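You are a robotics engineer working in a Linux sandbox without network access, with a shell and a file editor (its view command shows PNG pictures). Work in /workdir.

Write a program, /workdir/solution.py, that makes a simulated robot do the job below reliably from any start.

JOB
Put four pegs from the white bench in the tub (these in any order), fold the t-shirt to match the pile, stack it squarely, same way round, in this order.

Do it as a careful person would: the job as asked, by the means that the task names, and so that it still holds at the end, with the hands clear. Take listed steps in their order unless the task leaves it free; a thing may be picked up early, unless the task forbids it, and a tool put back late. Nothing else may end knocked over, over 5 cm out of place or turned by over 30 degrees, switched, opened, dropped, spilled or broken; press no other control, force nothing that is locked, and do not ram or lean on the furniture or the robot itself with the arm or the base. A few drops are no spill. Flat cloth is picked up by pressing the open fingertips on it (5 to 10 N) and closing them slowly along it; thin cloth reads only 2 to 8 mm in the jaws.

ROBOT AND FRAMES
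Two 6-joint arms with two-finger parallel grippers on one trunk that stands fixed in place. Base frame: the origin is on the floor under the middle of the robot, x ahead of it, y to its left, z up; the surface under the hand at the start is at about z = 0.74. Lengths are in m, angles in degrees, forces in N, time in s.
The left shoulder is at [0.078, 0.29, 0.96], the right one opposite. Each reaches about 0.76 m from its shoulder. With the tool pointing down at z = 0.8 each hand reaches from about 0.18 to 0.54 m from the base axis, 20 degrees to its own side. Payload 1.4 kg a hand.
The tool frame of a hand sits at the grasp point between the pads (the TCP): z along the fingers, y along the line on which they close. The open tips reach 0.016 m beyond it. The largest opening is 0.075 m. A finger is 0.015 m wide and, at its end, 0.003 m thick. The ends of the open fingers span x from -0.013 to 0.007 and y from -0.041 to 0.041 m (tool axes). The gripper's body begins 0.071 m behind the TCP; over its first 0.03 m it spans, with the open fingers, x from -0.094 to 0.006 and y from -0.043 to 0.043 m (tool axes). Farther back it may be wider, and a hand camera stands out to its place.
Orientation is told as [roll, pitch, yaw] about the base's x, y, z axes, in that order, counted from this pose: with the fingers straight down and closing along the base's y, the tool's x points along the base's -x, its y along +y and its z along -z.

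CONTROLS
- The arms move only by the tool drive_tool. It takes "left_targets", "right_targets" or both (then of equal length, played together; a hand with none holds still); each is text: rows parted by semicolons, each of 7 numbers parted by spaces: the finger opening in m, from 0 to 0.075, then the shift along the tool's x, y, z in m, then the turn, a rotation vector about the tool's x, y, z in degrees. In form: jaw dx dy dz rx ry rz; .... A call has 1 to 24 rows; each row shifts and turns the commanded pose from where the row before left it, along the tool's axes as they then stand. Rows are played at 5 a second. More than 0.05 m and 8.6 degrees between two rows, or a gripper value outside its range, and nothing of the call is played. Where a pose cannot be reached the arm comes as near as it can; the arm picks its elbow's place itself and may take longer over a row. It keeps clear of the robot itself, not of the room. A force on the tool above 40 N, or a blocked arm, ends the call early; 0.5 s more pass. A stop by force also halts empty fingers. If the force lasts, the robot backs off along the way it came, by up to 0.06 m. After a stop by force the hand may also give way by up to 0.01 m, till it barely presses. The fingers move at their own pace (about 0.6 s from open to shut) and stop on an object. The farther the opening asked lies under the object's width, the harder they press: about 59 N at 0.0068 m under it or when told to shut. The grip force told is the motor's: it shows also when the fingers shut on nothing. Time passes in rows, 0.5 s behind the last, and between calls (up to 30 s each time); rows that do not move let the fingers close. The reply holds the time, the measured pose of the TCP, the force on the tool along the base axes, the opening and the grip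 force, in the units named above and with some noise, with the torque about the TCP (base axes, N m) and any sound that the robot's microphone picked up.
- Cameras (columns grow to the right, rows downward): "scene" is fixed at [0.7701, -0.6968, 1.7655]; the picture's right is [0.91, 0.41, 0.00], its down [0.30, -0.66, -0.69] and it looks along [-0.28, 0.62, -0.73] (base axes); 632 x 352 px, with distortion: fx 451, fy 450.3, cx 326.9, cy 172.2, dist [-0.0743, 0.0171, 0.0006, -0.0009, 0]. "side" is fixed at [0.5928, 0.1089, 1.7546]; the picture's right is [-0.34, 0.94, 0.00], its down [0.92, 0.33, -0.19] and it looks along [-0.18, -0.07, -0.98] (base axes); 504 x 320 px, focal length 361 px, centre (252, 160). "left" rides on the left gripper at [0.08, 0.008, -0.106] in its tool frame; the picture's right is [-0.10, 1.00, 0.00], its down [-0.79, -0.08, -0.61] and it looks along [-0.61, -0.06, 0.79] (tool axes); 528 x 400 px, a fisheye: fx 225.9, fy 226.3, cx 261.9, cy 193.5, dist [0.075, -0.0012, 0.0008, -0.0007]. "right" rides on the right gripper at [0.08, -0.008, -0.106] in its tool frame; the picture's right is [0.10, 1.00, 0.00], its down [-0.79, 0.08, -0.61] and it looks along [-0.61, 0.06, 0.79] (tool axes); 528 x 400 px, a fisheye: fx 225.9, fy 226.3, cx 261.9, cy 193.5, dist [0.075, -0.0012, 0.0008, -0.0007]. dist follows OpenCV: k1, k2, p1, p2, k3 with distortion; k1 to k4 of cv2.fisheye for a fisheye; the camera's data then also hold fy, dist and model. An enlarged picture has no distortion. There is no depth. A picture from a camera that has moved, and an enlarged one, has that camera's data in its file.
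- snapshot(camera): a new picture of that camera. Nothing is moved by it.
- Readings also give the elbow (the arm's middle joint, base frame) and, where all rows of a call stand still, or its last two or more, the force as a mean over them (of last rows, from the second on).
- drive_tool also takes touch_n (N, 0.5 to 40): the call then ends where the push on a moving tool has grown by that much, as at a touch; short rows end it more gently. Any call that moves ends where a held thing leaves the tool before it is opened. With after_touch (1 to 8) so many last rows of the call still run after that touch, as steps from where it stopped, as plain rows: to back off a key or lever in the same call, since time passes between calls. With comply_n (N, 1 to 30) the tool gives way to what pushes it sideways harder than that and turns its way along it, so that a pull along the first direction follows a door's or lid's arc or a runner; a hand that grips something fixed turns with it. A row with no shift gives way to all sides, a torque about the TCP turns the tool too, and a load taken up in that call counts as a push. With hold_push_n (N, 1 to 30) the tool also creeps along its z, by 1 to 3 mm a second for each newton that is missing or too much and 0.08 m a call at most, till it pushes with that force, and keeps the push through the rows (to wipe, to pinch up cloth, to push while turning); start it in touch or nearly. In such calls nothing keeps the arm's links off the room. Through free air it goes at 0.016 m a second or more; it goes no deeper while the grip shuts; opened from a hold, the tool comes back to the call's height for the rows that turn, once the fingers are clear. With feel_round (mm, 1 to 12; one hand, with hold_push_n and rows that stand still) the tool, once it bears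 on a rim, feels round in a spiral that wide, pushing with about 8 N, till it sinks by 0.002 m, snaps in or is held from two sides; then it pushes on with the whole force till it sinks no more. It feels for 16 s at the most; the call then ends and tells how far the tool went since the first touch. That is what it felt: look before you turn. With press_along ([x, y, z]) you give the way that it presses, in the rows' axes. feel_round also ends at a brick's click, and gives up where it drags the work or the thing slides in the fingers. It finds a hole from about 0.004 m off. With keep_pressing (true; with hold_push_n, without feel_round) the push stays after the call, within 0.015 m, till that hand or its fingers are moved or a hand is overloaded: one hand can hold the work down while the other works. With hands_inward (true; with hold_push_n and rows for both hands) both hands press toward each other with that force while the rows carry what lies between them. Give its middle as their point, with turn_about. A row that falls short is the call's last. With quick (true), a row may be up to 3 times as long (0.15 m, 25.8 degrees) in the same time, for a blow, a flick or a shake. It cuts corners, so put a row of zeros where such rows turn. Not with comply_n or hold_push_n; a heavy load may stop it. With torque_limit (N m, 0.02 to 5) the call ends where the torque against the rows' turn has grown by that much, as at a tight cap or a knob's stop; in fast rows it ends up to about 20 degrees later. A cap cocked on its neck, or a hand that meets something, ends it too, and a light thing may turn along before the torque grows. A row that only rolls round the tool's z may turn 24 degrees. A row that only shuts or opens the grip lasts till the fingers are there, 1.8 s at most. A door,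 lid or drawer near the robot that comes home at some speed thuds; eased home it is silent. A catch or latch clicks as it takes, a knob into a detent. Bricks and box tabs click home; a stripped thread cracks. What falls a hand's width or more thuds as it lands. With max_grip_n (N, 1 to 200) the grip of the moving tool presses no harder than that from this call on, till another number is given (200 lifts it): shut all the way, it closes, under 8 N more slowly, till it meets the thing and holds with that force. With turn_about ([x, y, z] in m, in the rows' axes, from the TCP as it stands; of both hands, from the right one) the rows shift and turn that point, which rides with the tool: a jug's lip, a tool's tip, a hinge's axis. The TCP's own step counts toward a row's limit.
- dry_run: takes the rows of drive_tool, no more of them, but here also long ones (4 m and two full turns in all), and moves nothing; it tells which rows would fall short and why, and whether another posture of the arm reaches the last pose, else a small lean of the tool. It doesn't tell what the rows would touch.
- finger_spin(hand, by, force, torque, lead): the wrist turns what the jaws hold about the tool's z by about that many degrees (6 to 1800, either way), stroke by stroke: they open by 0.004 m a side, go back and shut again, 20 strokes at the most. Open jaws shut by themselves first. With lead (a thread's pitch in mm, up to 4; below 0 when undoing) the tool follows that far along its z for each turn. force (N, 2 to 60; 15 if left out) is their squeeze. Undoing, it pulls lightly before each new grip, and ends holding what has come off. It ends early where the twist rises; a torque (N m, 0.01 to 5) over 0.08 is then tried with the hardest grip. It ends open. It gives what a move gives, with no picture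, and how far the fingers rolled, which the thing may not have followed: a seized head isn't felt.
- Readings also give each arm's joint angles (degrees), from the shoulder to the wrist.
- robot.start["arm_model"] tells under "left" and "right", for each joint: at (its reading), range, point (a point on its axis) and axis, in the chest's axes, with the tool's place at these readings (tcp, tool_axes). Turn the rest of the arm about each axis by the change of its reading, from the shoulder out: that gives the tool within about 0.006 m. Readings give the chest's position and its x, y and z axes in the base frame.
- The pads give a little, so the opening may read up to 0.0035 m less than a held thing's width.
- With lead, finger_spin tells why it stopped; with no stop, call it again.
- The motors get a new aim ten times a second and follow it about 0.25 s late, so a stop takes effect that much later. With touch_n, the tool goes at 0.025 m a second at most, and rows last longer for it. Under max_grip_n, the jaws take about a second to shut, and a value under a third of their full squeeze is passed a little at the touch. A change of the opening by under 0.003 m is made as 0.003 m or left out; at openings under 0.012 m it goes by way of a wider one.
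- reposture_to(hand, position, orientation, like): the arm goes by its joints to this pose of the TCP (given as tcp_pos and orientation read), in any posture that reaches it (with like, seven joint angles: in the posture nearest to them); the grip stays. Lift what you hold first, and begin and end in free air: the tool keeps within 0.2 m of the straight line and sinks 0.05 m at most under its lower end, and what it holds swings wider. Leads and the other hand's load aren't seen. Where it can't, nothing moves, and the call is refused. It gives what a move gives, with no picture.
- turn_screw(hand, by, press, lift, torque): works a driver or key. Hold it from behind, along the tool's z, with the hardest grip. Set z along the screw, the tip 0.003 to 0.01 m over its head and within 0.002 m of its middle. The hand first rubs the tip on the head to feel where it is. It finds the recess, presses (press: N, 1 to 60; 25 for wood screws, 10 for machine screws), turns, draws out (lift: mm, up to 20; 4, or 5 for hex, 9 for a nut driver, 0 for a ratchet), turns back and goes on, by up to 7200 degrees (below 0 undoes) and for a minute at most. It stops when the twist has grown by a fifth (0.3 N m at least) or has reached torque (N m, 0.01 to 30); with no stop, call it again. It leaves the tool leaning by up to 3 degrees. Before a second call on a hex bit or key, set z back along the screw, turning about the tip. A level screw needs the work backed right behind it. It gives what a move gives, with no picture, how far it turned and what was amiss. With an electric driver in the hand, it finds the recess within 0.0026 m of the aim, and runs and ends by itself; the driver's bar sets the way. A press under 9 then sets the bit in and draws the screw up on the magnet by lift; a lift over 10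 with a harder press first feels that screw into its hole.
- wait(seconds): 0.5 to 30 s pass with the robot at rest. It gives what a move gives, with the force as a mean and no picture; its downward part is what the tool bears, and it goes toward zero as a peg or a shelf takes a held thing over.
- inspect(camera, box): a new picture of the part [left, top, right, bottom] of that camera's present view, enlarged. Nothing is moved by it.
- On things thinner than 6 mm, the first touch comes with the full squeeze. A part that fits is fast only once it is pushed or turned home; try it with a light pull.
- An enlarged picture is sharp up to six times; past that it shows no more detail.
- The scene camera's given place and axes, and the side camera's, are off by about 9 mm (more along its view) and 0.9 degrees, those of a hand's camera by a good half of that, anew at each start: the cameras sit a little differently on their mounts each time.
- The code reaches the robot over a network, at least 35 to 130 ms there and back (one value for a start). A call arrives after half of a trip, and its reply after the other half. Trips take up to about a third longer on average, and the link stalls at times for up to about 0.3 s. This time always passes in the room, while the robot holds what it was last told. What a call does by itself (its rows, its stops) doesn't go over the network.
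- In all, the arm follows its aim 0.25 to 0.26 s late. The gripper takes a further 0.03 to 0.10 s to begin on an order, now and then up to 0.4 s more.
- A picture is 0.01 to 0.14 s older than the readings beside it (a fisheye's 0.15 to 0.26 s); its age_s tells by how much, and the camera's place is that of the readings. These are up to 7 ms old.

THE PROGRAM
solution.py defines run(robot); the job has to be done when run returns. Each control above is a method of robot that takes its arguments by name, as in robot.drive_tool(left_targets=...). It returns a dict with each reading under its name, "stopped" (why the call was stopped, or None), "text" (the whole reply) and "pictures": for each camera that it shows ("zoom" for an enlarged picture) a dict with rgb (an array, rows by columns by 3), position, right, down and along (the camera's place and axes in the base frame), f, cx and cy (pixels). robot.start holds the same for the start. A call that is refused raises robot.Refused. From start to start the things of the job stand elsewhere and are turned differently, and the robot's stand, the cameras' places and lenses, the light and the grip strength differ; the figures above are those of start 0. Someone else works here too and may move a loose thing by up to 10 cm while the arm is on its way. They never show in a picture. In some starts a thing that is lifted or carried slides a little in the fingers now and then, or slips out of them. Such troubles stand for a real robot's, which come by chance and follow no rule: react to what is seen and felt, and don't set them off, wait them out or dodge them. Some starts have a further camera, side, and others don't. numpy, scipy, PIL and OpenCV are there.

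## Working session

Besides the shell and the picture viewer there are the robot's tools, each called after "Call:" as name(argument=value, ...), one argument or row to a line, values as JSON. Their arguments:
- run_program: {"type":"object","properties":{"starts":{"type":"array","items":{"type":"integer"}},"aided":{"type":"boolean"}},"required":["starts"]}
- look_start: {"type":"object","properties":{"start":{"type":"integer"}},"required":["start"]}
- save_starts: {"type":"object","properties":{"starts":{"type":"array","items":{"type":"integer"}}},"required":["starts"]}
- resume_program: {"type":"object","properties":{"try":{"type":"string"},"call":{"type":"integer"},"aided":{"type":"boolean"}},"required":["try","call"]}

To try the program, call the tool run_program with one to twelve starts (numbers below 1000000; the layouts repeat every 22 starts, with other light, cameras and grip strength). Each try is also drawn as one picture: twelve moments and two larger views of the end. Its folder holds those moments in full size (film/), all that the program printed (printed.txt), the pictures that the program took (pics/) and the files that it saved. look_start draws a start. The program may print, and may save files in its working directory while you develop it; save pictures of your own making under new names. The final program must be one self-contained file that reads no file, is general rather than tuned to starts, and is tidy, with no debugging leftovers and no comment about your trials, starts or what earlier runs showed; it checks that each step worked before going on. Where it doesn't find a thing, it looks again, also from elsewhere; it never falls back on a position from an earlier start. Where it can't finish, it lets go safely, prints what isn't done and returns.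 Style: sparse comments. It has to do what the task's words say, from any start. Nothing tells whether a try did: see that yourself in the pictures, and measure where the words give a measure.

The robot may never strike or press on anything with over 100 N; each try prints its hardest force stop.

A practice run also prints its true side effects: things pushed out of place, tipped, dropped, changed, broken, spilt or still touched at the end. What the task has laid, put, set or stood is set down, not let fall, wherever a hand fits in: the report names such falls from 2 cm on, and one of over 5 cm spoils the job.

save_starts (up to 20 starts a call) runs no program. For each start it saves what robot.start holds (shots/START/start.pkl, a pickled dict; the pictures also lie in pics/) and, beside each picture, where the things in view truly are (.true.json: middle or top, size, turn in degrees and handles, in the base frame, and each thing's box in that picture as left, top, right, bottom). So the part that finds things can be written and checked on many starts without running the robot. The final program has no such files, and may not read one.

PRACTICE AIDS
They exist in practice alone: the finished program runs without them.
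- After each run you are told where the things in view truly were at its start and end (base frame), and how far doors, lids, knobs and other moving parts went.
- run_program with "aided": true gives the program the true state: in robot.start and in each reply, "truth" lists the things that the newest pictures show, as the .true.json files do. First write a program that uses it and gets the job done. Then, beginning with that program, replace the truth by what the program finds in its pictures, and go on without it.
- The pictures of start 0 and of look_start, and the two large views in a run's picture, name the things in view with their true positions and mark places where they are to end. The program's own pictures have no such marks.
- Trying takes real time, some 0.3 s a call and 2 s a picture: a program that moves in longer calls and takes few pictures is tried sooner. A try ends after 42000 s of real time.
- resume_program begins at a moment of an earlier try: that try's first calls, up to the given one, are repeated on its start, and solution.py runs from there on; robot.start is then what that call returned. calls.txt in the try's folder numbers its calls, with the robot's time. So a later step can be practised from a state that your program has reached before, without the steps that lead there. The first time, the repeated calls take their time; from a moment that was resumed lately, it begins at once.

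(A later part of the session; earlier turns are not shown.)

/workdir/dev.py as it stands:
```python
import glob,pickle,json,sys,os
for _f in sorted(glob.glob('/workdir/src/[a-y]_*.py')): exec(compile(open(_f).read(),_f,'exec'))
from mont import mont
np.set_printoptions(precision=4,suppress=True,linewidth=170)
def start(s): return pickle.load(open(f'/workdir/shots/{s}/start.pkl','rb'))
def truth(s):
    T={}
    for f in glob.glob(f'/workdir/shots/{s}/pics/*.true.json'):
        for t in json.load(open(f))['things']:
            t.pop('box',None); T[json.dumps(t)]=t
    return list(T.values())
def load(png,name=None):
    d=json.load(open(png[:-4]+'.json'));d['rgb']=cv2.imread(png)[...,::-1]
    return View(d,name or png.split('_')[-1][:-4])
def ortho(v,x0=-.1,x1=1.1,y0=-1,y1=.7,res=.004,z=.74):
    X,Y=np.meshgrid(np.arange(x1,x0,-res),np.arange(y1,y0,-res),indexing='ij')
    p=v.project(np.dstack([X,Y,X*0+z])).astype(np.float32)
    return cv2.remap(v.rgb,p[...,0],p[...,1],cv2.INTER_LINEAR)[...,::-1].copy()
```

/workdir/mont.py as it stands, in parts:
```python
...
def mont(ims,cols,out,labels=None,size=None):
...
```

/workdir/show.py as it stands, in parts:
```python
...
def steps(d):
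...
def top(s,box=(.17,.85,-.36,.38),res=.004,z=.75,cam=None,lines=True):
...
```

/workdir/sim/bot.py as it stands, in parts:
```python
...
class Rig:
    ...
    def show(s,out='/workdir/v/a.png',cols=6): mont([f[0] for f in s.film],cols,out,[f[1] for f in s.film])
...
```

View /workdir/v/a1.png

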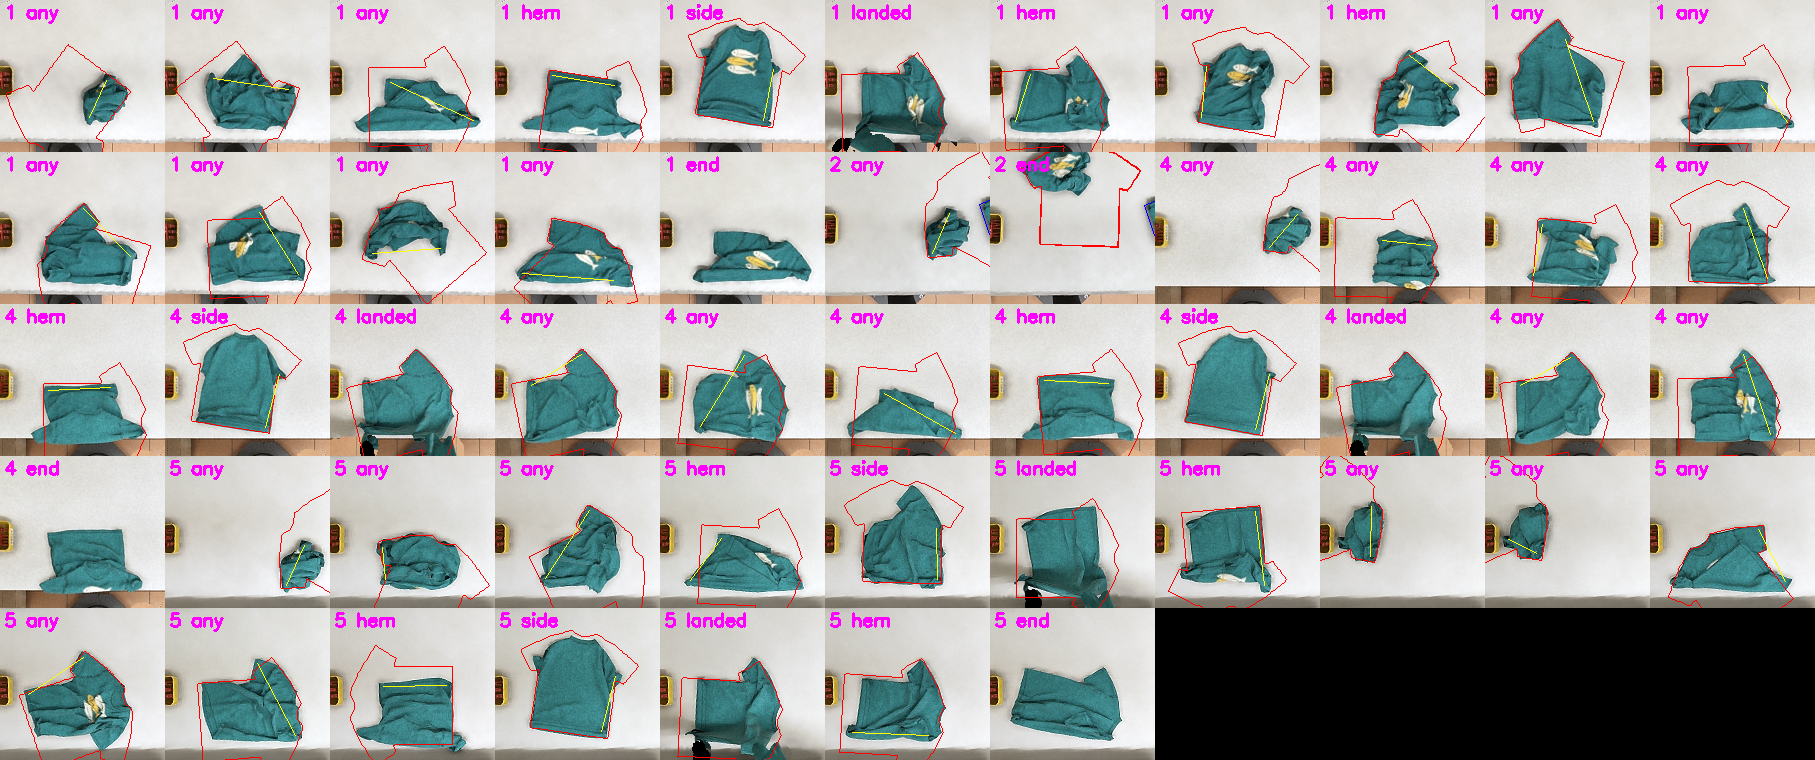

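View /workdir/v/a2.png

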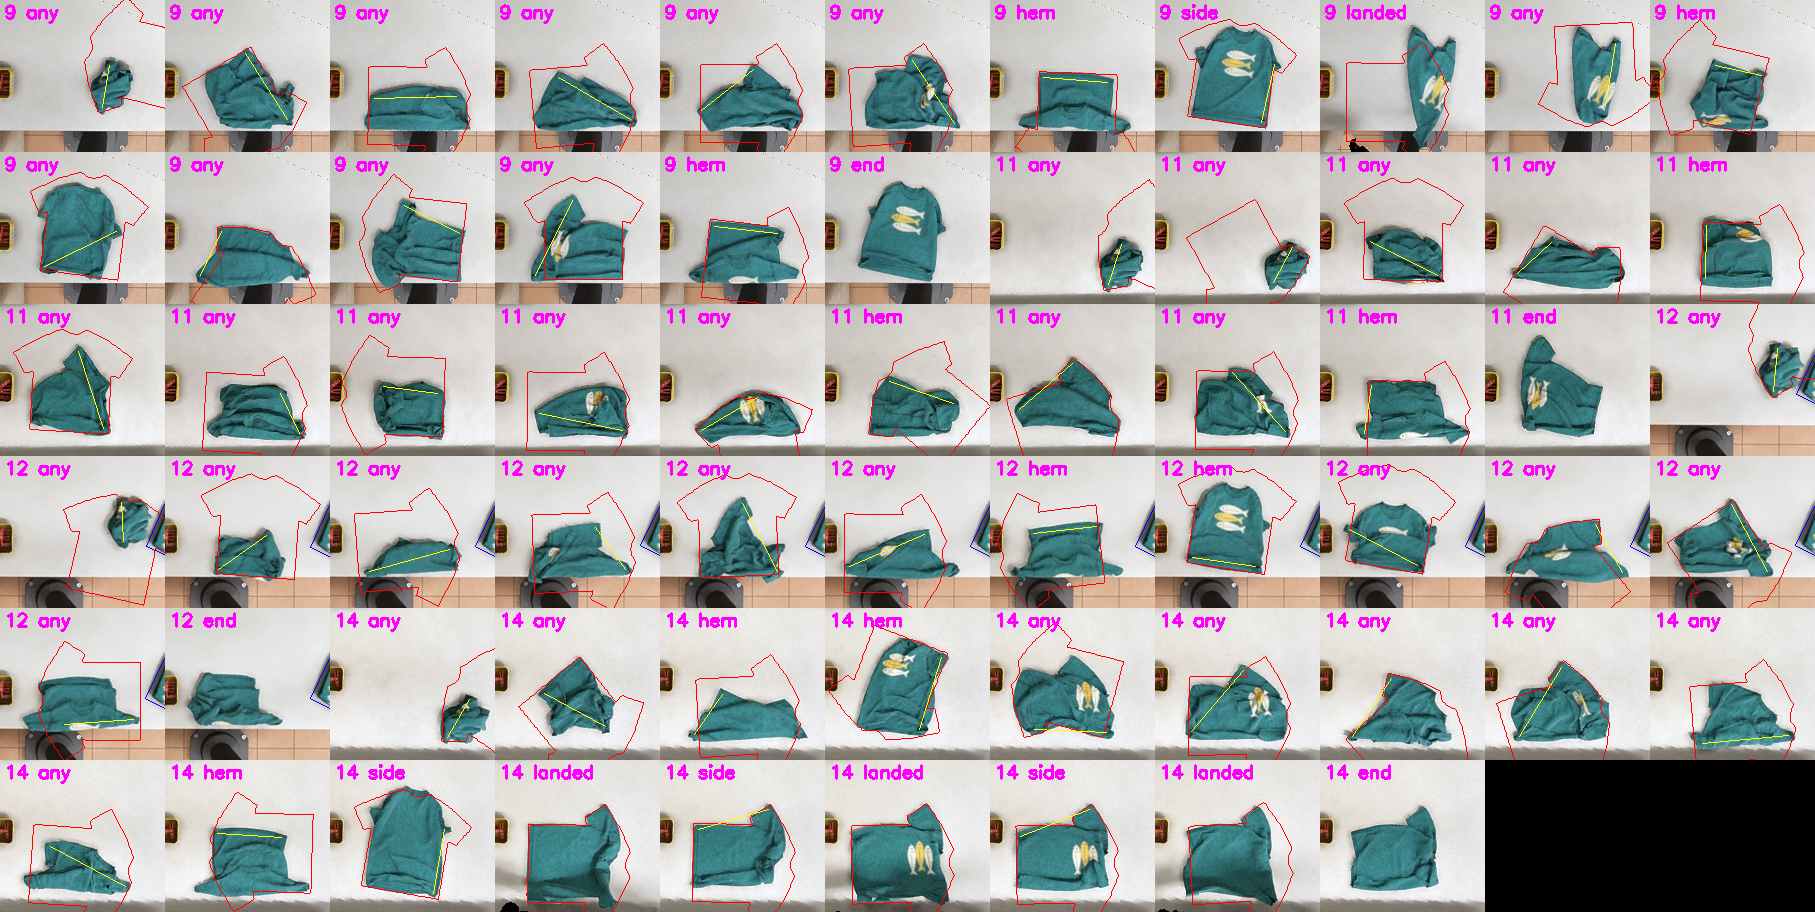

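View /workdir/v/a3.png

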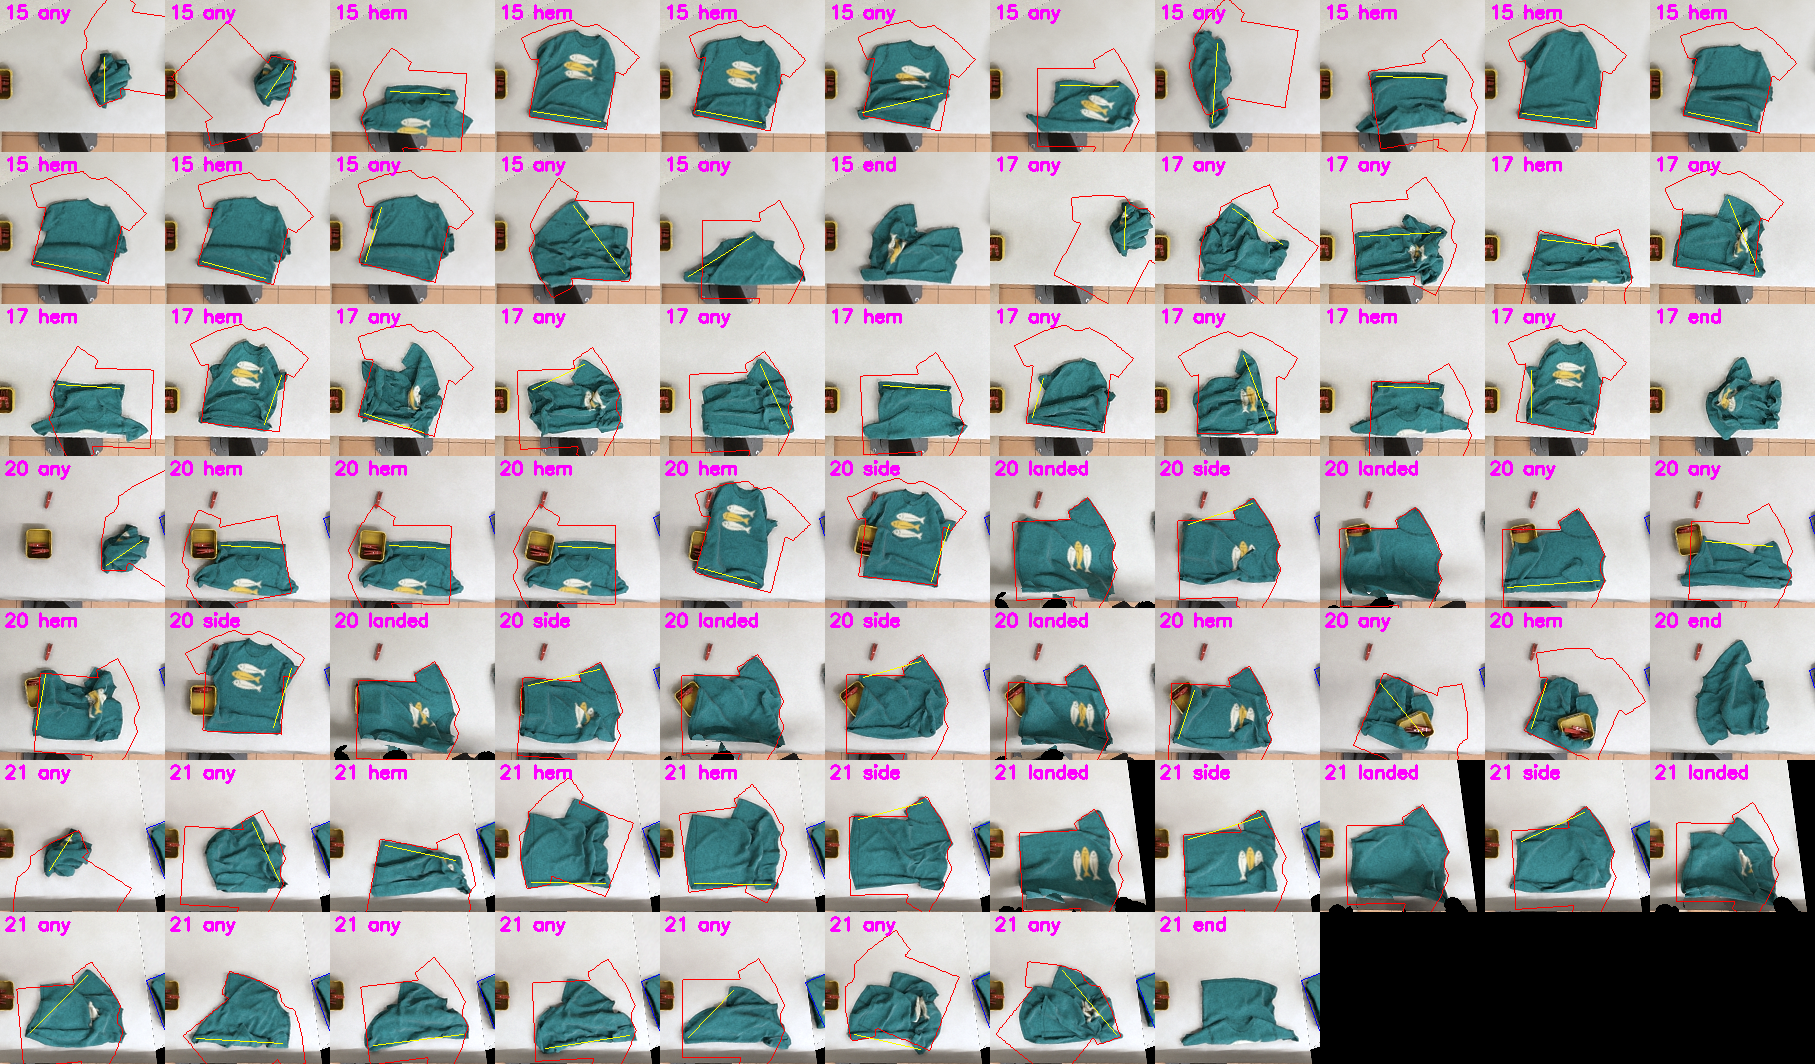

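```bash
cd /workdir
for s in 15 12; do echo == $s; grep -v "truth\|seen\|match\|None" runs/016_start$s/log.txt | cut -c1-150 | sed -n '/choice/,$p' | awk '{$1="";$3="";print}' | head -n 64; done; echo == 20; grep -v "truth\|stretch" runs/016_start20/log.txt | cut -c1-200 | head -n 48; echo == 2;  grep -v "truth\|None" runs/016_start2/log.txt | cut -c1-200 | sed -n '/match/,$p' | head -n 12
```

```text
== 15
 141s  choice any [[0.5892, -0.0911], [0.3947, -0.0888]] 2.8651
 147s  pinched [[0.6015, -0.091, 0.7478], [0.3884, -0.0909, 0.737]] [0.0, 0.004] [8.8, 6.7]
 147s  FAIL the fingers missed the cloth
 152s  choice any [[0.4051, -0.0728], [0.5609, -0.1752]] 1.6341
 157s  pinched [[0.3999, -0.0759, 0.7445], [0.5635, -0.178, 0.7334]] [0.0046, 0.003] [10.0, 5.8]
 160s  stretch 0.1864 0.1829
 161s  stretch 0.2464 0.2413
 162s  stretch 0.3064 0.2994
 162s  stretch 0.3664 0.3591
 163s  stretch 0.4264 0.4159
 164s  stretch 0.4864 0.4568
 178s  choice hem [[0.4378, 0.1088], [0.4264, -0.1571]] 1.4752
 183s  pinched [[0.4443, 0.1154, 0.7403], [0.4325, -0.1613, 0.736]] [0.003, 0.003] [8.7, 6.1]
 185s  stretch 0.2662 0.2639
 186s  stretch 0.3262 0.3175
 187s  stretch 0.3862 0.3488
 195s  choice hem [[0.3466, 0.2069], [0.3031, -0.0936]] 1.2454
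 201s  pinched [[0.3458, 0.2109, 0.7414], [0.3005, -0.0977, 0.7409]] [0.0033, 0.0033] [12.5, 8.0]
 204s  stretch 0.3036 0.3034
 205s  stretch 0.3636 0.3523
 206s  stretch 0.4236 0.3816
 214s  choice hem [[0.3517, 0.2118], [0.2972, -0.0748]] 1.2135
 220s  pinched [[0.3514, 0.2155, 0.7421], [0.2923, -0.0782, 0.7399]] [0.003, 0.0043] [12.7, 7.5]
 223s  stretch 0.2917 0.2921
 224s  stretch 0.3517 0.3373
 225s  stretch 0.4117 0.3651
 234s  choice any [[0.3437, 0.2102], [0.4298, -0.1497]] 1.2391
 240s  pinched [[0.3448, 0.215, 0.7421], [0.4242, -0.1573, 0.7374]] [0.0026, 0.0046] [13.3, 8.3]
 243s  stretch 0.37 0.3721
 244s  stretch 0.43 0.4279
 245s  stretch 0.49 0.4699
 246s  stretch 0.55 0.4996
 249s  > left hand out of reach, approached as far as the arm can: row 16 (row 16: the arm would meet the robot's body; short by 0.031 m an
 249s  FAIL a movement was stopped (out of reach)
 251s  > left hand out of reach, approached as far as the arm can: row 5 (row 5: the arm would meet the robot's body; short by 0.019 m and
 256s  choice any [[0.4659, 0.0633], [0.459, -0.199]] 1.2282
 261s  pinched [[0.4731, 0.0681, 0.7406], [0.4648, -0.2012, 0.7345]] [0.0033, 0.0017] [8.9, 6.7]
 264s  stretch 0.2624 0.2557
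 271s  choice any [[0.6522, 0.0972], [0.3008, 0.1213]] 4.8531
 278s  pinched [[0.6588, 0.0866, 0.744], [0.2958, 0.1315, 0.7435]] [0.0033, 0.0036] [7.5, 9.7]
 281s  stretch 0.3522 0.3568
 282s  stretch 0.4122 0.4141
 283s  stretch 0.4722 0.4694
 284s  stretch 0.5322 0.5162
 284s  stretch 0.5922 0.5447
 294s  choice hem [[0.5056, 0.1266], [0.4947, -0.1691]] 1.4589
 299s  pinched [[0.5136, 0.1306, 0.74], [0.4972, -0.1747, 0.7332]] [0.0026, 0.003] [8.0, 5.7]
 301s  stretch 0.2959 0.2965
 302s  stretch 0.3559 0.3364
 303s  stretch 0.4159 0.362
 311s  choice hem [[0.3408, 0.211], [0.3045, -0.092]] 1.2065
 317s  pinched [[0.3409, 0.2169, 0.7416], [0.3025, -0.0935, 0.7388]] [0.0036, 0.0046] [9.4, 7.9]
 320s  stretch 0.3052 0.315
 320s  stretch 0.3652 0.3506
 321s  stretch 0.4252 0.3745
 330s  choice hem [[0.346, 0.2079], [0.2843, -0.0785]] 1.2534
 336s  pinched [[0.3439, 0.2146, 0.7412], [0.2796, -0.0822, 0.7389]] [0.0036, 0.004] [11.6, 8.3]
 338s  stretch 0.293 0.3028
 339s  stretch 0.353 0.3398
 340s  stretch 0.413 0.3625
 353s  choice hem [[0.3552, 0.2157], [0.297, -0.0722]] 1.214
 359s  pinched [[0.3522, 0.222, 0.7411], [0.2909, -0.0737, 0.7391]] [0.004, 0.0046] [10.6, 8.3]
 362s  stretch 0.2937 0.2971
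 362s  stretch 0.3537 0.3373
== 12
 139s  choice any [[0.4581, -0.1768], [0.6515, -0.1921]] 3.5393
 145s  pinched [[0.4539, -0.185, 0.7459], [0.6608, -0.1949, 0.7446]] [0.0036, 0.0] [7.4, 5.5]
 145s  FAIL the fingers missed the cloth
 149s  choice any [[0.4647, -0.175], [0.6429, -0.1674]] 4.5073
 157s  pinched [[0.4609, -0.1824, 0.7444], [0.6505, -0.1627, 0.7423]] [0.004, 0.0048] [7.5, 6.0]
 160s  stretch 0.1784 0.1785
 161s  stretch 0.2384 0.2349
 162s  stretch 0.2984 0.2697
 175s  choice any [[0.3411, 0.1412], [0.493, -0.077]] 1.4654
 180s  pinched [[0.3352, 0.1459, 0.7407], [0.5046, -0.0776, 0.7411]] [0.0036, 0.0036] [10.0, 8.0]
 183s  stretch 0.2659 0.2632
 184s  stretch 0.3259 0.3198
 185s  stretch 0.3859 0.3769
 186s  stretch 0.4459 0.4272
 186s  stretch 0.5059 0.4584
 194s  choice any [[0.3284, 0.2009], [0.4315, -0.1592]] 1.4197
 200s  pinched [[0.3305, 0.205, 0.743], [0.4406, -0.1622, 0.7438]] [0.0046, 0.0027] [13.2, 9.4]
 202s  stretch 0.3746 0.3732
 203s  stretch 0.4346 0.4283
 204s  stretch 0.4946 0.4766
 205s  stretch 0.5546 0.5139
 213s  choice any [[0.5266, -0.0713], [0.34, -0.208]] 2.4041
 218s  pinched [[0.5334, -0.0811, 0.7422], [0.3389, -0.2115, 0.7409]] [0.0029, 0.0035] [6.3, 10.8]
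 221s  stretch 0.2313 0.2286
 222s  stretch 0.2913 0.2876
 222s  stretch 0.3513 0.338
 223s  stretch 0.4113 0.3783
 231s  choice any [[0.6378, 0.0085], [0.3303, -0.1472]] 2.3861
 237s  pinched [[0.6436, 0.0064, 0.7424], [0.3291, -0.1543, 0.74]] [0.0042, 0.0036] [7.0, 9.0]
 240s  stretch 0.3446 0.3399
 240s  stretch 0.4046 0.3977
 241s  stretch 0.4646 0.4581
 242s  stretch 0.5246 0.5094
 243s  stretch 0.5846 0.5478
 251s  choice any [[0.3513, 0.2688], [0.4986, -0.0667]] 1.4192
 256s  pinched [[0.3545, 0.2742, 0.7423], [0.5049, -0.0718, 0.739]] [0.0034, 0.0032] [9.5, 7.7]
 259s  stretch 0.3664 0.3615
 260s  stretch 0.4264 0.4164
 261s  stretch 0.4864 0.4725
 262s  stretch 0.5464 0.5174
 275s  choice hem [[0.5012, 0.1855], [0.5332, -0.1014]] 1.4781
 280s  pinched [[0.5072, 0.1914, 0.7394], [0.5366, -0.1054, 0.739]] [0.0021, 0.004] [7.7, 7.7]
 282s  stretch 0.2887 0.2921
 283s  stretch 0.3487 0.3308
 284s  stretch 0.4087 0.3527
 292s  choice hem [[0.3918, 0.2091], [0.3514, -0.0711]] 1.2371
 298s  pinched [[0.3903, 0.2116, 0.7433], [0.3463, -0.0738, 0.7418]] [0.0053, 0.0049] [9.6, 9.3]
 300s  stretch 0.2831 0.2841
 301s  stretch 0.3431 0.3157
 314s  choice any [[0.5197, 0.2461], [0.3566, -0.0568]] 1.2333
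 320s  pinched [[0.523, 0.2544, 0.7404], [0.3497, -0.0581, 0.7414]] [0.0035, 0.0044] [8.0, 8.2]
 323s  stretch 0.3441 0.343
 324s  stretch 0.4041 0.402
 325s  stretch 0.4641 0.4603
 326s  stretch 0.5241 0.5098
 326s  stretch 0.5841 0.5484
 335s  choice any [[0.3273, -0.2381], [0.5397, -0.116]] 5.2487
 341s  pinched [[0.328, -0.2504, 0.7454], [0.5484, -0.1185, 0.7407]] [0.0032, 0.0034] [7.9, 7.7]
 344s  stretch 0.2451 0.2432
 346s  stretch 0.3051 0.3051
 347s  stretch 0.3651 0.359
 347s  stretch 0.4251 0.4036
 348s  stretch 0.4851 0.4338
 357s  choice any [[0.6302, 0.0117], [0.3321, -0.1465]] 2.3709
== 20
[0 0s 0] variant {'tilt': 9, 'wipe': 0.03, 'swipe': 0.02, 'end': 0.028}
[5 2s 14] seen [['tub', array([0.727, 0.009]), 87], ['pile', array([ 0.502, -0.459]), 16]] 0.8029
[5 2s 14] pegs [[array([0.655, 0.173]), 163], [array([0.532, 0.349]), 124], [array([ 0.281, -0.035]), 166], [array([0.337, 0.29 ]), 45]]
[34 37s 143] seen [['tub', array([0.728, 0.009]), 90], ['pile', array([ 0.5  , -0.457]), 16]] 0.7933
[34 37s 145] bias [array([ 0.509,  0.283, -0.149,  0.087, -0.773, -2.369]), array([-0.704,  0.345,  0.741,  0.97 ,  1.524, -1.021])]
[34 37s 146] edge [ 0.199 -0.003] -1.0 260
[34 37s 146] seen [['tub', array([0.724, 0.   ]), 90], ['pile', array([ 0.491, -0.472]), 18]] 0.8619
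[34 37s 146] pegs [[array([0.533, 0.342]), 126], [array([ 0.28 , -0.038]), 164], [array([0.655, 0.165]), 163], [array([0.34 , 0.286]), 45]]
[34 37s 146] tub plan 11.0305 [0.46 0.22] 0.0 [ 0.829 -0.011 -0.559]
[36 42s 161] tub moved? 0.0015
[37 47s 177] tub gripped [0.724 0.064 0.769] 0.0027 [-2.5  0.  -0.4]
[44 57s 225] seen [['tub', array([0.456, 0.214]), 0], ['pile', array([ 0.491, -0.472]), 19]] 0.8531
[44 57s 225] pegs [[array([ 0.281, -0.037]), 162], [array([0.655, 0.165]), 166], [array([0.533, 0.341]), 124], [array([0.34 , 0.286]), 45]]
[46 60s 235] peg left [0.655 0.165] 2.288 [array([0.01 , 0.003])]
[46 60s 235] FAIL the peg has moved
[52 65s 257] seen [['tub', array([0.458, 0.214]), 0], ['pile', array([ 0.491, -0.472]), 19]] 0.8596
[52 65s 257] pegs [[array([ 0.281, -0.037]), 162], [array([0.655, 0.165]), 166], [array([0.533, 0.341]), 124], [array([0.339, 0.287]), 48]]
[54 68s 268] peg left [0.533 0.341] 0.0061 [array([0.001, 0.009])]
[55 72s 279] gripped [0.535 0.349 0.745] 0.0139 [-2.8  0.2  0.4]
[57 75s 292] tub moved? 0.0
[58 77s 300] lowered [0.436 0.215 0.757] 0.0139 [ 0.7 -1.3  0.6]
[64 82s 320] seen [['tub', array([0.456, 0.214]), -180], ['pile', array([ 0.493, -0.472]), 18]] 0.8559
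[64 82s 320] pegs [[array([ 0.281, -0.037]), 162], [array([0.655, 0.164]), 169], [array([0.339, 0.287]), 48]]
[66 85s 329] peg left [ 0.281 -0.037] 0.0337 [array([ 0.004, -0.006])]
[67 89s 345] gripped [ 0.285 -0.043  0.746] 0.015 [-0.1 -0.4  0.6]
[69 92s 359] tub moved? 0.0
[70 94s 367] lowered [0.436 0.213 0.762] 0.015 [-1.6  0.5  5.5]
[76 99s 387] seen [['tub', array([0.458, 0.214]), -180], ['pile', array([ 0.489, -0.472]), 18]] 0.8373
[76 99s 388] pegs [[array([0.654, 0.165]), 162], [array([0.341, 0.286]), 45]]
[78 102s 399] peg left [0.654 0.165] 2.0093 [array([0.012, 0.   ])]
[78 102s 399] FAIL the peg has moved
[84 107s 416] seen [['tub', array([0.456, 0.214]), -180], ['pile', array([ 0.491, -0.472]), 18]] 0.8537
[84 107s 417] pegs [[array([0.655, 0.165]), 164], [array([0.341, 0.286]), 42]]
[86 110s 425] peg left [0.341 0.286] 0.008 [array([-0.007, -0.004])]
[87 114s 436] gripped [0.334 0.283 0.744] 0.0143 [-0.3  0.6  0.6]
[89 116s 450] tub moved? 0.0
[90 118s 461] lowered [0.458 0.215 0.755] 0.0139 [-1.5  0.4  0.4]
[96 123s 478] seen [['tub', array([0.458, 0.214]), -180], ['pile', array([ 0.491, -0.472]), 19]] 0.8442
[96 123s 479] pegs [[array([0.655, 0.165]), 166]]
[98 126s 488] peg left [0.655 0.165] 2.4364 [array([0.01 , 0.003])]
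[98 126s 488] FAIL the peg has moved
[104 130s 506] seen [['tub', array([0.456, 0.214]), 0], ['pile', array([ 0.491, -0.472]), 19]] 0.862
[104 130s 506] pegs [[array([0.655, 0.165]), 163]]
[106 134s 516] peg left [0.655 0.165] 2.3409 [array([0.011, 0.002])]
[106 134s 516] FAIL the peg has moved
[112 138s 536] seen [['tub', array([0.458, 0.214]), 0], ['pile', array([ 0.489, -0.472]), 17]] 0.8156
[112 138s 536] pegs [[array([0.655, 0.165]), 162]]
[114 141s 547] peg left [0.655 0.165] 2.3443 [array([ 0.01, -0.  ])]
== 2
[92 123s 456] match 0.2433 False [ 0.563 -0.305] -116.5943 0.0287
[92 123s 456] choice any [[0.3951, -0.1042], [0.5721, -0.178]] 2.8942
[93 130s 607] pinched [[0.3908, -0.1069, 0.7444], [0.5799, -0.171, 0.7375]] [0.0037, 0.0015] [7.6, 5.3]
[95 132s 762] stretch 0.1918 0.1923
[96 133s 810] stretch 0.2518 0.2494
[97 134s 829] stretch 0.3118 0.289
[98 135s 844] stretch 0.3718 0.3095
[99 137s 876]   > stopped in row 5 (right hand): the held thing left the tool; the commanded pose is now the measured one
[99 137s 876] FAIL a movement was stopped (stopped in row 5 (right hand): the held thing left the tool; the commanded pose is now the measured one)
[104 140s 911] seen [['tub', array([0.512, 0.376]), -180], ['pile', array([ 0.532, -0.453]), 19]] 0.857
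[104 140s 911] match 0.3797 False [ 0.659 -0.028] 178.3714 0.0468
[104 140s 911] FAIL no two corners of the shirt are within reach
```

```bash
cd /workdir; cat src/g_shape.py src/h_hold.py
```

```text
# ---------------------------------------------------------------- the shirt's shape

# Places on the flat shirt: toward the hem and to the side, from its middle.
SLEEVE = np.array([-0.114, 0.269])
HEM = np.array([0.23, 0.177])
SIDE = np.array([HEM, (-0.033, 0.175), (-0.022, 0.211), SLEEVE, (-0.189, 0.151), (-0.23, 0.055), (-0.21, 0.015)])
FOLDED_SIDE = np.array([(HEM[0], PILE_HALF[1]), (-0.208, PILE_HALF[1]), *SIDE[-2:]])
MIRROR = np.array([1, -1])
FLAT = outline_of(np.vstack([SIDE, SIDE[::-1] * MIRROR]))
ONE_SIDE_IN = outline_of(np.vstack([FOLDED_SIDE, SIDE[::-1] * MIRROR]))
INSET = 0.03

Pinch = namedtuple("Pinch", "point outward")
Box = namedtuple("Box", "frame half excess fill")


class Shape:
    """The cloth as seen from above."""

    def __init__(self, grid, mask):
        self.cells, self.area = grid.xy[mask], mask.sum() * grid.step ** 2
        self.outline = grid.outline(mask)
        self.points = self.outline.points
        bend = ndimage.gaussian_filter1d(self.bend(3), 0.7, mode="wrap")
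        self.corners = np.flatnonzero((bend == ndimage.maximum_filter1d(bend, 7, mode="wrap")) & (bend > 24))

    def bend(self, reach):
        """How sharply the outline turns at each point, over so many centimetres either way."""
        points = self.points
        return wrap(heading(np.roll(points, -reach, 0) - points) - heading(points - np.roll(points, reach, 0)))

    def pinch(self, corner):
        outward = heading(corner - self.cells[norm(self.cells - corner) < 0.06].mean(0))
        return Pinch(corner - (INSET - 0.006) * way(outward), outward)

    def end_grips(self, box):
        """Two places just inside the rear end of the cloth's rectangle, in that rectangle's frame."""
        along, across = box.frame.local(self.cells).T
        sides = np.percentile(across[abs(along + box.half[0] - 0.04) < 0.015], [98, 2]) + [-0.022, 0.022]
        return np.array([[along[abs(across - side) < 0.006].min() + V.get("inset", 0.024), side] for side in sides])

    def corner_near(self, place):
        corners = self.points[self.corners]
        return corners[np.argmin(norm(corners - place))]

    def edges(self):
        """Pairs of corners, each with how promising it is: far apart, sharp, and with the cloth to one side."""
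        bend = self.bend(5)
        for i, j in itertools.combinations(self.corners, 2):
            pair = self.points[[i, j]]
            split = (Frame(pair[0], heading(pair[1] - pair[0])).local(self.cells[::9])[:, 1] > 0).mean()
            crossing = min(split, 1 - split) * np.clip((self.area - 0.04) / 0.03, 0, 1)
            yield min(norm(pair[0] - pair[1]), 0.38) + np.minimum(bend[[i, j]], 95).sum() / 500 - 0.6 * crossing, pair

    def hems(self):
        """The pairs of corners that could be the ends of the hem, each with how unlike one it is."""
        bend, count = self.bend(8), len(self.points)
        for i, j in itertools.permutations(self.corners, 2):
            edge = self.points[(i + np.arange((j - i) % count + 1)) % count]
            length, bow = abs(Frame(edge[0], heading(edge[-1] - edge[0])).local(edge)).max(0)
            flaws = np.r_[(length - 0.34) / 0.1, bow / 0.035, (bend[[i, j]] - 88) / 32]
            if abs(flaws).max() < 1 and length < 0.39:
                yield norm(flaws), self.points[[i, j]]


def squared(shape, yaw):
    """The rectangle that the cloth's four sides mostly keep to, headed about this way."""
    best = None
    for trial in yaw + np.arange(-40, 40.1, 1):
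        local = Frame((0, 0), trial).local(shape.points)
        sides = np.round((heading(shape.outline.normals) - trial) / 90).astype(int) % 4
        depth = (local * way(90 * sides)).sum(1)
        lines = np.array([np.median(np.r_[depth[sides == k], (local @ way(90 * k)).max()]) for k in range(4)])
        misfit = np.minimum(abs(depth - lines[sides]), 0.02).mean()
        if best is None or misfit < best[0]:
            best = misfit, Frame(Frame((0, 0), trial).world((lines[:2] - lines[2:]) / 2), trial), (lines[:2] + lines[2:]) / 2
    _, frame, half = best
    inside = (abs(frame.local(shape.cells)) < half).all(1).mean()
    return Box(frame, half, (abs(frame.local(shape.points)) - half).max(), shape.area * inside / (4 * half.prod()))
# ---------------------------------------------------------------- holding cloth

ARM_LENGTH = 0.732
PINCH_JAW = 0.042
PINCH_DEPTH = 0.002
PINCH_PRESS = 5.0
CLOTH_READS = 0.0012


class Miss(Failure):
    """A step failed before it had changed anything."""


def swivel(pair):
    """How far the line between the two hands is turned from straight across."""
    return wrap(heading(pair[0] - pair[1]) - 90)


def abreast(xy, z, span, turned=0.0):
    """Places for the two hands on either side of a point."""
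    return at(np.asarray(xy) + np.outer([0.5, -0.5], span * way(90 + turned)), np.asarray(z, float))


def outstretched(body, y, z):
    """The farthest places ahead at which the two hands can hold cloth."""
    bases, (offset, height) = np.array([body.arm[h].base for h in HANDS]), body.arm["left"].shoulder
    radius = offset + np.sqrt(ARM_LENGTH ** 2 - (z - height) ** 2)
    return at(np.c_[bases[:, 0] + np.sqrt(radius ** 2 - (y - bases[:, 1]) ** 2), y], z)


def arc(first, last, height, count=6):
    """A course over a bow of this height."""
    angles = np.linspace(0, np.pi, count + 1)[1:]
    return [first + (last - first) * (1 - np.cos(a)) / 2 + np.outer(height, UP) * np.sin(a) for a in angles]


def leaving(course, wipe=0.0):
    """Adds the way off the cloth; a level stroke first wipes the pinched edge flat."""
    step = at(wipe, 0.004) if np.any(wipe) else UP * 0.05
    return [*course, course[-1] + step, course[-1] + step + UP * 0.08]


class Hold:
    """Both hands' pinch on the cloth. A course lists pairs of places for the left and the right fingertips."""

    def __init__(self, body, pinches, course, firm=LEVEL, floor=BENCH, jaw=PINCH_JAW):
        points, outward = (np.array(column, float) for column in zip(*pinches))
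        self.body, self.jaw, self.twist, self.plan = body, jaw, outward - 90 - swivel(points), None
        for ahead, flips in ((course[-1:], (0, 180)), (course, (0,))):
            closing = way(self.twist + 90 + swivel(points))
            spots = points + closing * jaw / 2 * np.clip(1.5 * (closing * way(outward)).sum(1, keepdims=True), -1, 1)
            steps = [(at(spots, floor + 0.11), LOOSE, SUPPLE), (at(spots, floor + 0.026), LOOSE, STIFF),
                     (at(spots, floor - PINCH_DEPTH), firm, RIGID), (at(points, floor - PINCH_DEPTH), LOOSE, RIGID)]
            plan = self.through(steps + [(pair, LOOSE, SUPPLE) for pair in ahead], jaw, flips)
            if not plan:
                return
            self.twist = np.array([yaw_of(plan.poses[h][2]) for h in HANDS]) - swivel(points)
        self.approach, self.plan = (Plan(plan.cost, {h: plan.poses[h][part] for h in HANDS}) for part in np.s_[:4, 4:])

    def through(self, steps, jaw, flips=(0,)):
        return self.body.plan({h: [Station(pair[i], self.twist[i] + swivel(pair), firm, tie) for pair, firm, tie in steps]
                               for i, h in enumerate(HANDS)}, jaw, flips)

    def onward(self, course):
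        """A plan for a further course, from where the hands are."""
        plan = self.through([(pair, LOOSE, SUPPLE) for pair in course], 0.03)
        if not plan:
            raise Failure("the hands cannot carry the cloth there")
        return plan

    def tips(self):
        return np.array([self.body.tip(h) for h in HANDS])

    def gripping(self):
        return min(self.body.width(h) for h in HANDS) > CLOTH_READS

    def pinch(self):
        """Presses the inner finger on the cloth, and sweeps the edge up against it with the outer one."""
        plan = self.approach
        move = Move(self.body).begin(plan, self.jaw).take(plan, 1, speed=0.25).take(plan, 2, speed=0.07)
        move.pause(1).press(HANDS, V.get("press", PINCH_PRESS) + self.body.urge, 2).take(plan, 3, speed=0.028, jaw=0).play()
        log("pinched", self.tips().tolist(), [self.body.width(h) for h in HANDS], [self.body.force(h)[2] for h in HANDS])  #DEV
        held("pinch")  #DEV
        if not self.gripping():
            self.body.urge = min(self.body.urge + 1.5, 4.5)
            raise Miss("the fingers missed the cloth")

    def lift(self):
        return Move(self.body).press(HANDS, 0)

    def release(self, move, plan):
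        """Ends a movement by opening the fingers and leaving by the last two stations of its plan."""
        move.pause(1).grip(HANDS, 0.028, 2).pause(1).take(plan, -2, speed=0.14).take(plan, -1, speed=0.3).park().play()


def either_way(body, pinches, course, wipe, **manner):
    """The hold for a course, with the hands whichever way round suits the arms better."""
    course = np.array(leaving(course, wipe * unit((course[-1] - course[0])[:, :2])))
    holds = [Hold(body, pinches[::order], list(course[:, ::order]), **manner)
             for order in (1, -1) if abs(swivel(course[0, ::order])) < 125]
    log("either", [hold.plan and hold.plan.cost for hold in holds])  #DEV
    holds = [hold for hold in holds if hold.plan]
    if not holds:
        raise Failure("the hands cannot both reach the cloth there")
    return min(holds, key=lambda hold: hold.plan.cost)
```

```bash
cd /workdir; export OPENBLAS_NUM_THREADS=1; cat > tmp/v1.py <<'E'
import sys
__name__='x';exec(open('/workdir/show.py').read())
S=steps('runs/016_start15');print([(i,s['label']) for i,s in enumerate(S)])
ims=[];L=[]
for i in (4,5,6,7,8,9):
    s=S[i]
    if s['label']=='hang':
        v=s['sights'][0];ims.append(cv2.resize(v.rgb[:300,130:460,::-1],(440,400),interpolation=cv2.INTER_CUBIC))
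    else: ims.append(cv2.resize(top(s,(.2,.8,-.3,.36),.0015,lines=False),(440,400)))
    L.append('%d %s'%(i,s['label']))
mont(ims,3,'/workdir/v/a.png',L)
E
python3 - < tmp/v1.py
```

```text
[(0, 'any'), (1, 'any'), (2, 'hang'), (3, 'hem'), (4, 'hang'), (5, 'hem'), (6, 'hang'), (7, 'hem'), (8, 'hang'), (9, 'any'), (10, 'hang'), (11, 'any'), (12, 'hang'), (13, 'any'), (14, 'hang'), (15, 'hem'), (16, 'hang'), (17, 'hem'), (18, 'hang'), (19, 'hem'), (20, 'hang'), (21, 'hem'), (22, 'hang'), (23, 'hem'), (24, 'hang'), (25, 'any'), (26, 'hang'), (27, 'any'), (28, 'hang'), (29, 'any'), (30, 'hang'), (31, 'end')]
```

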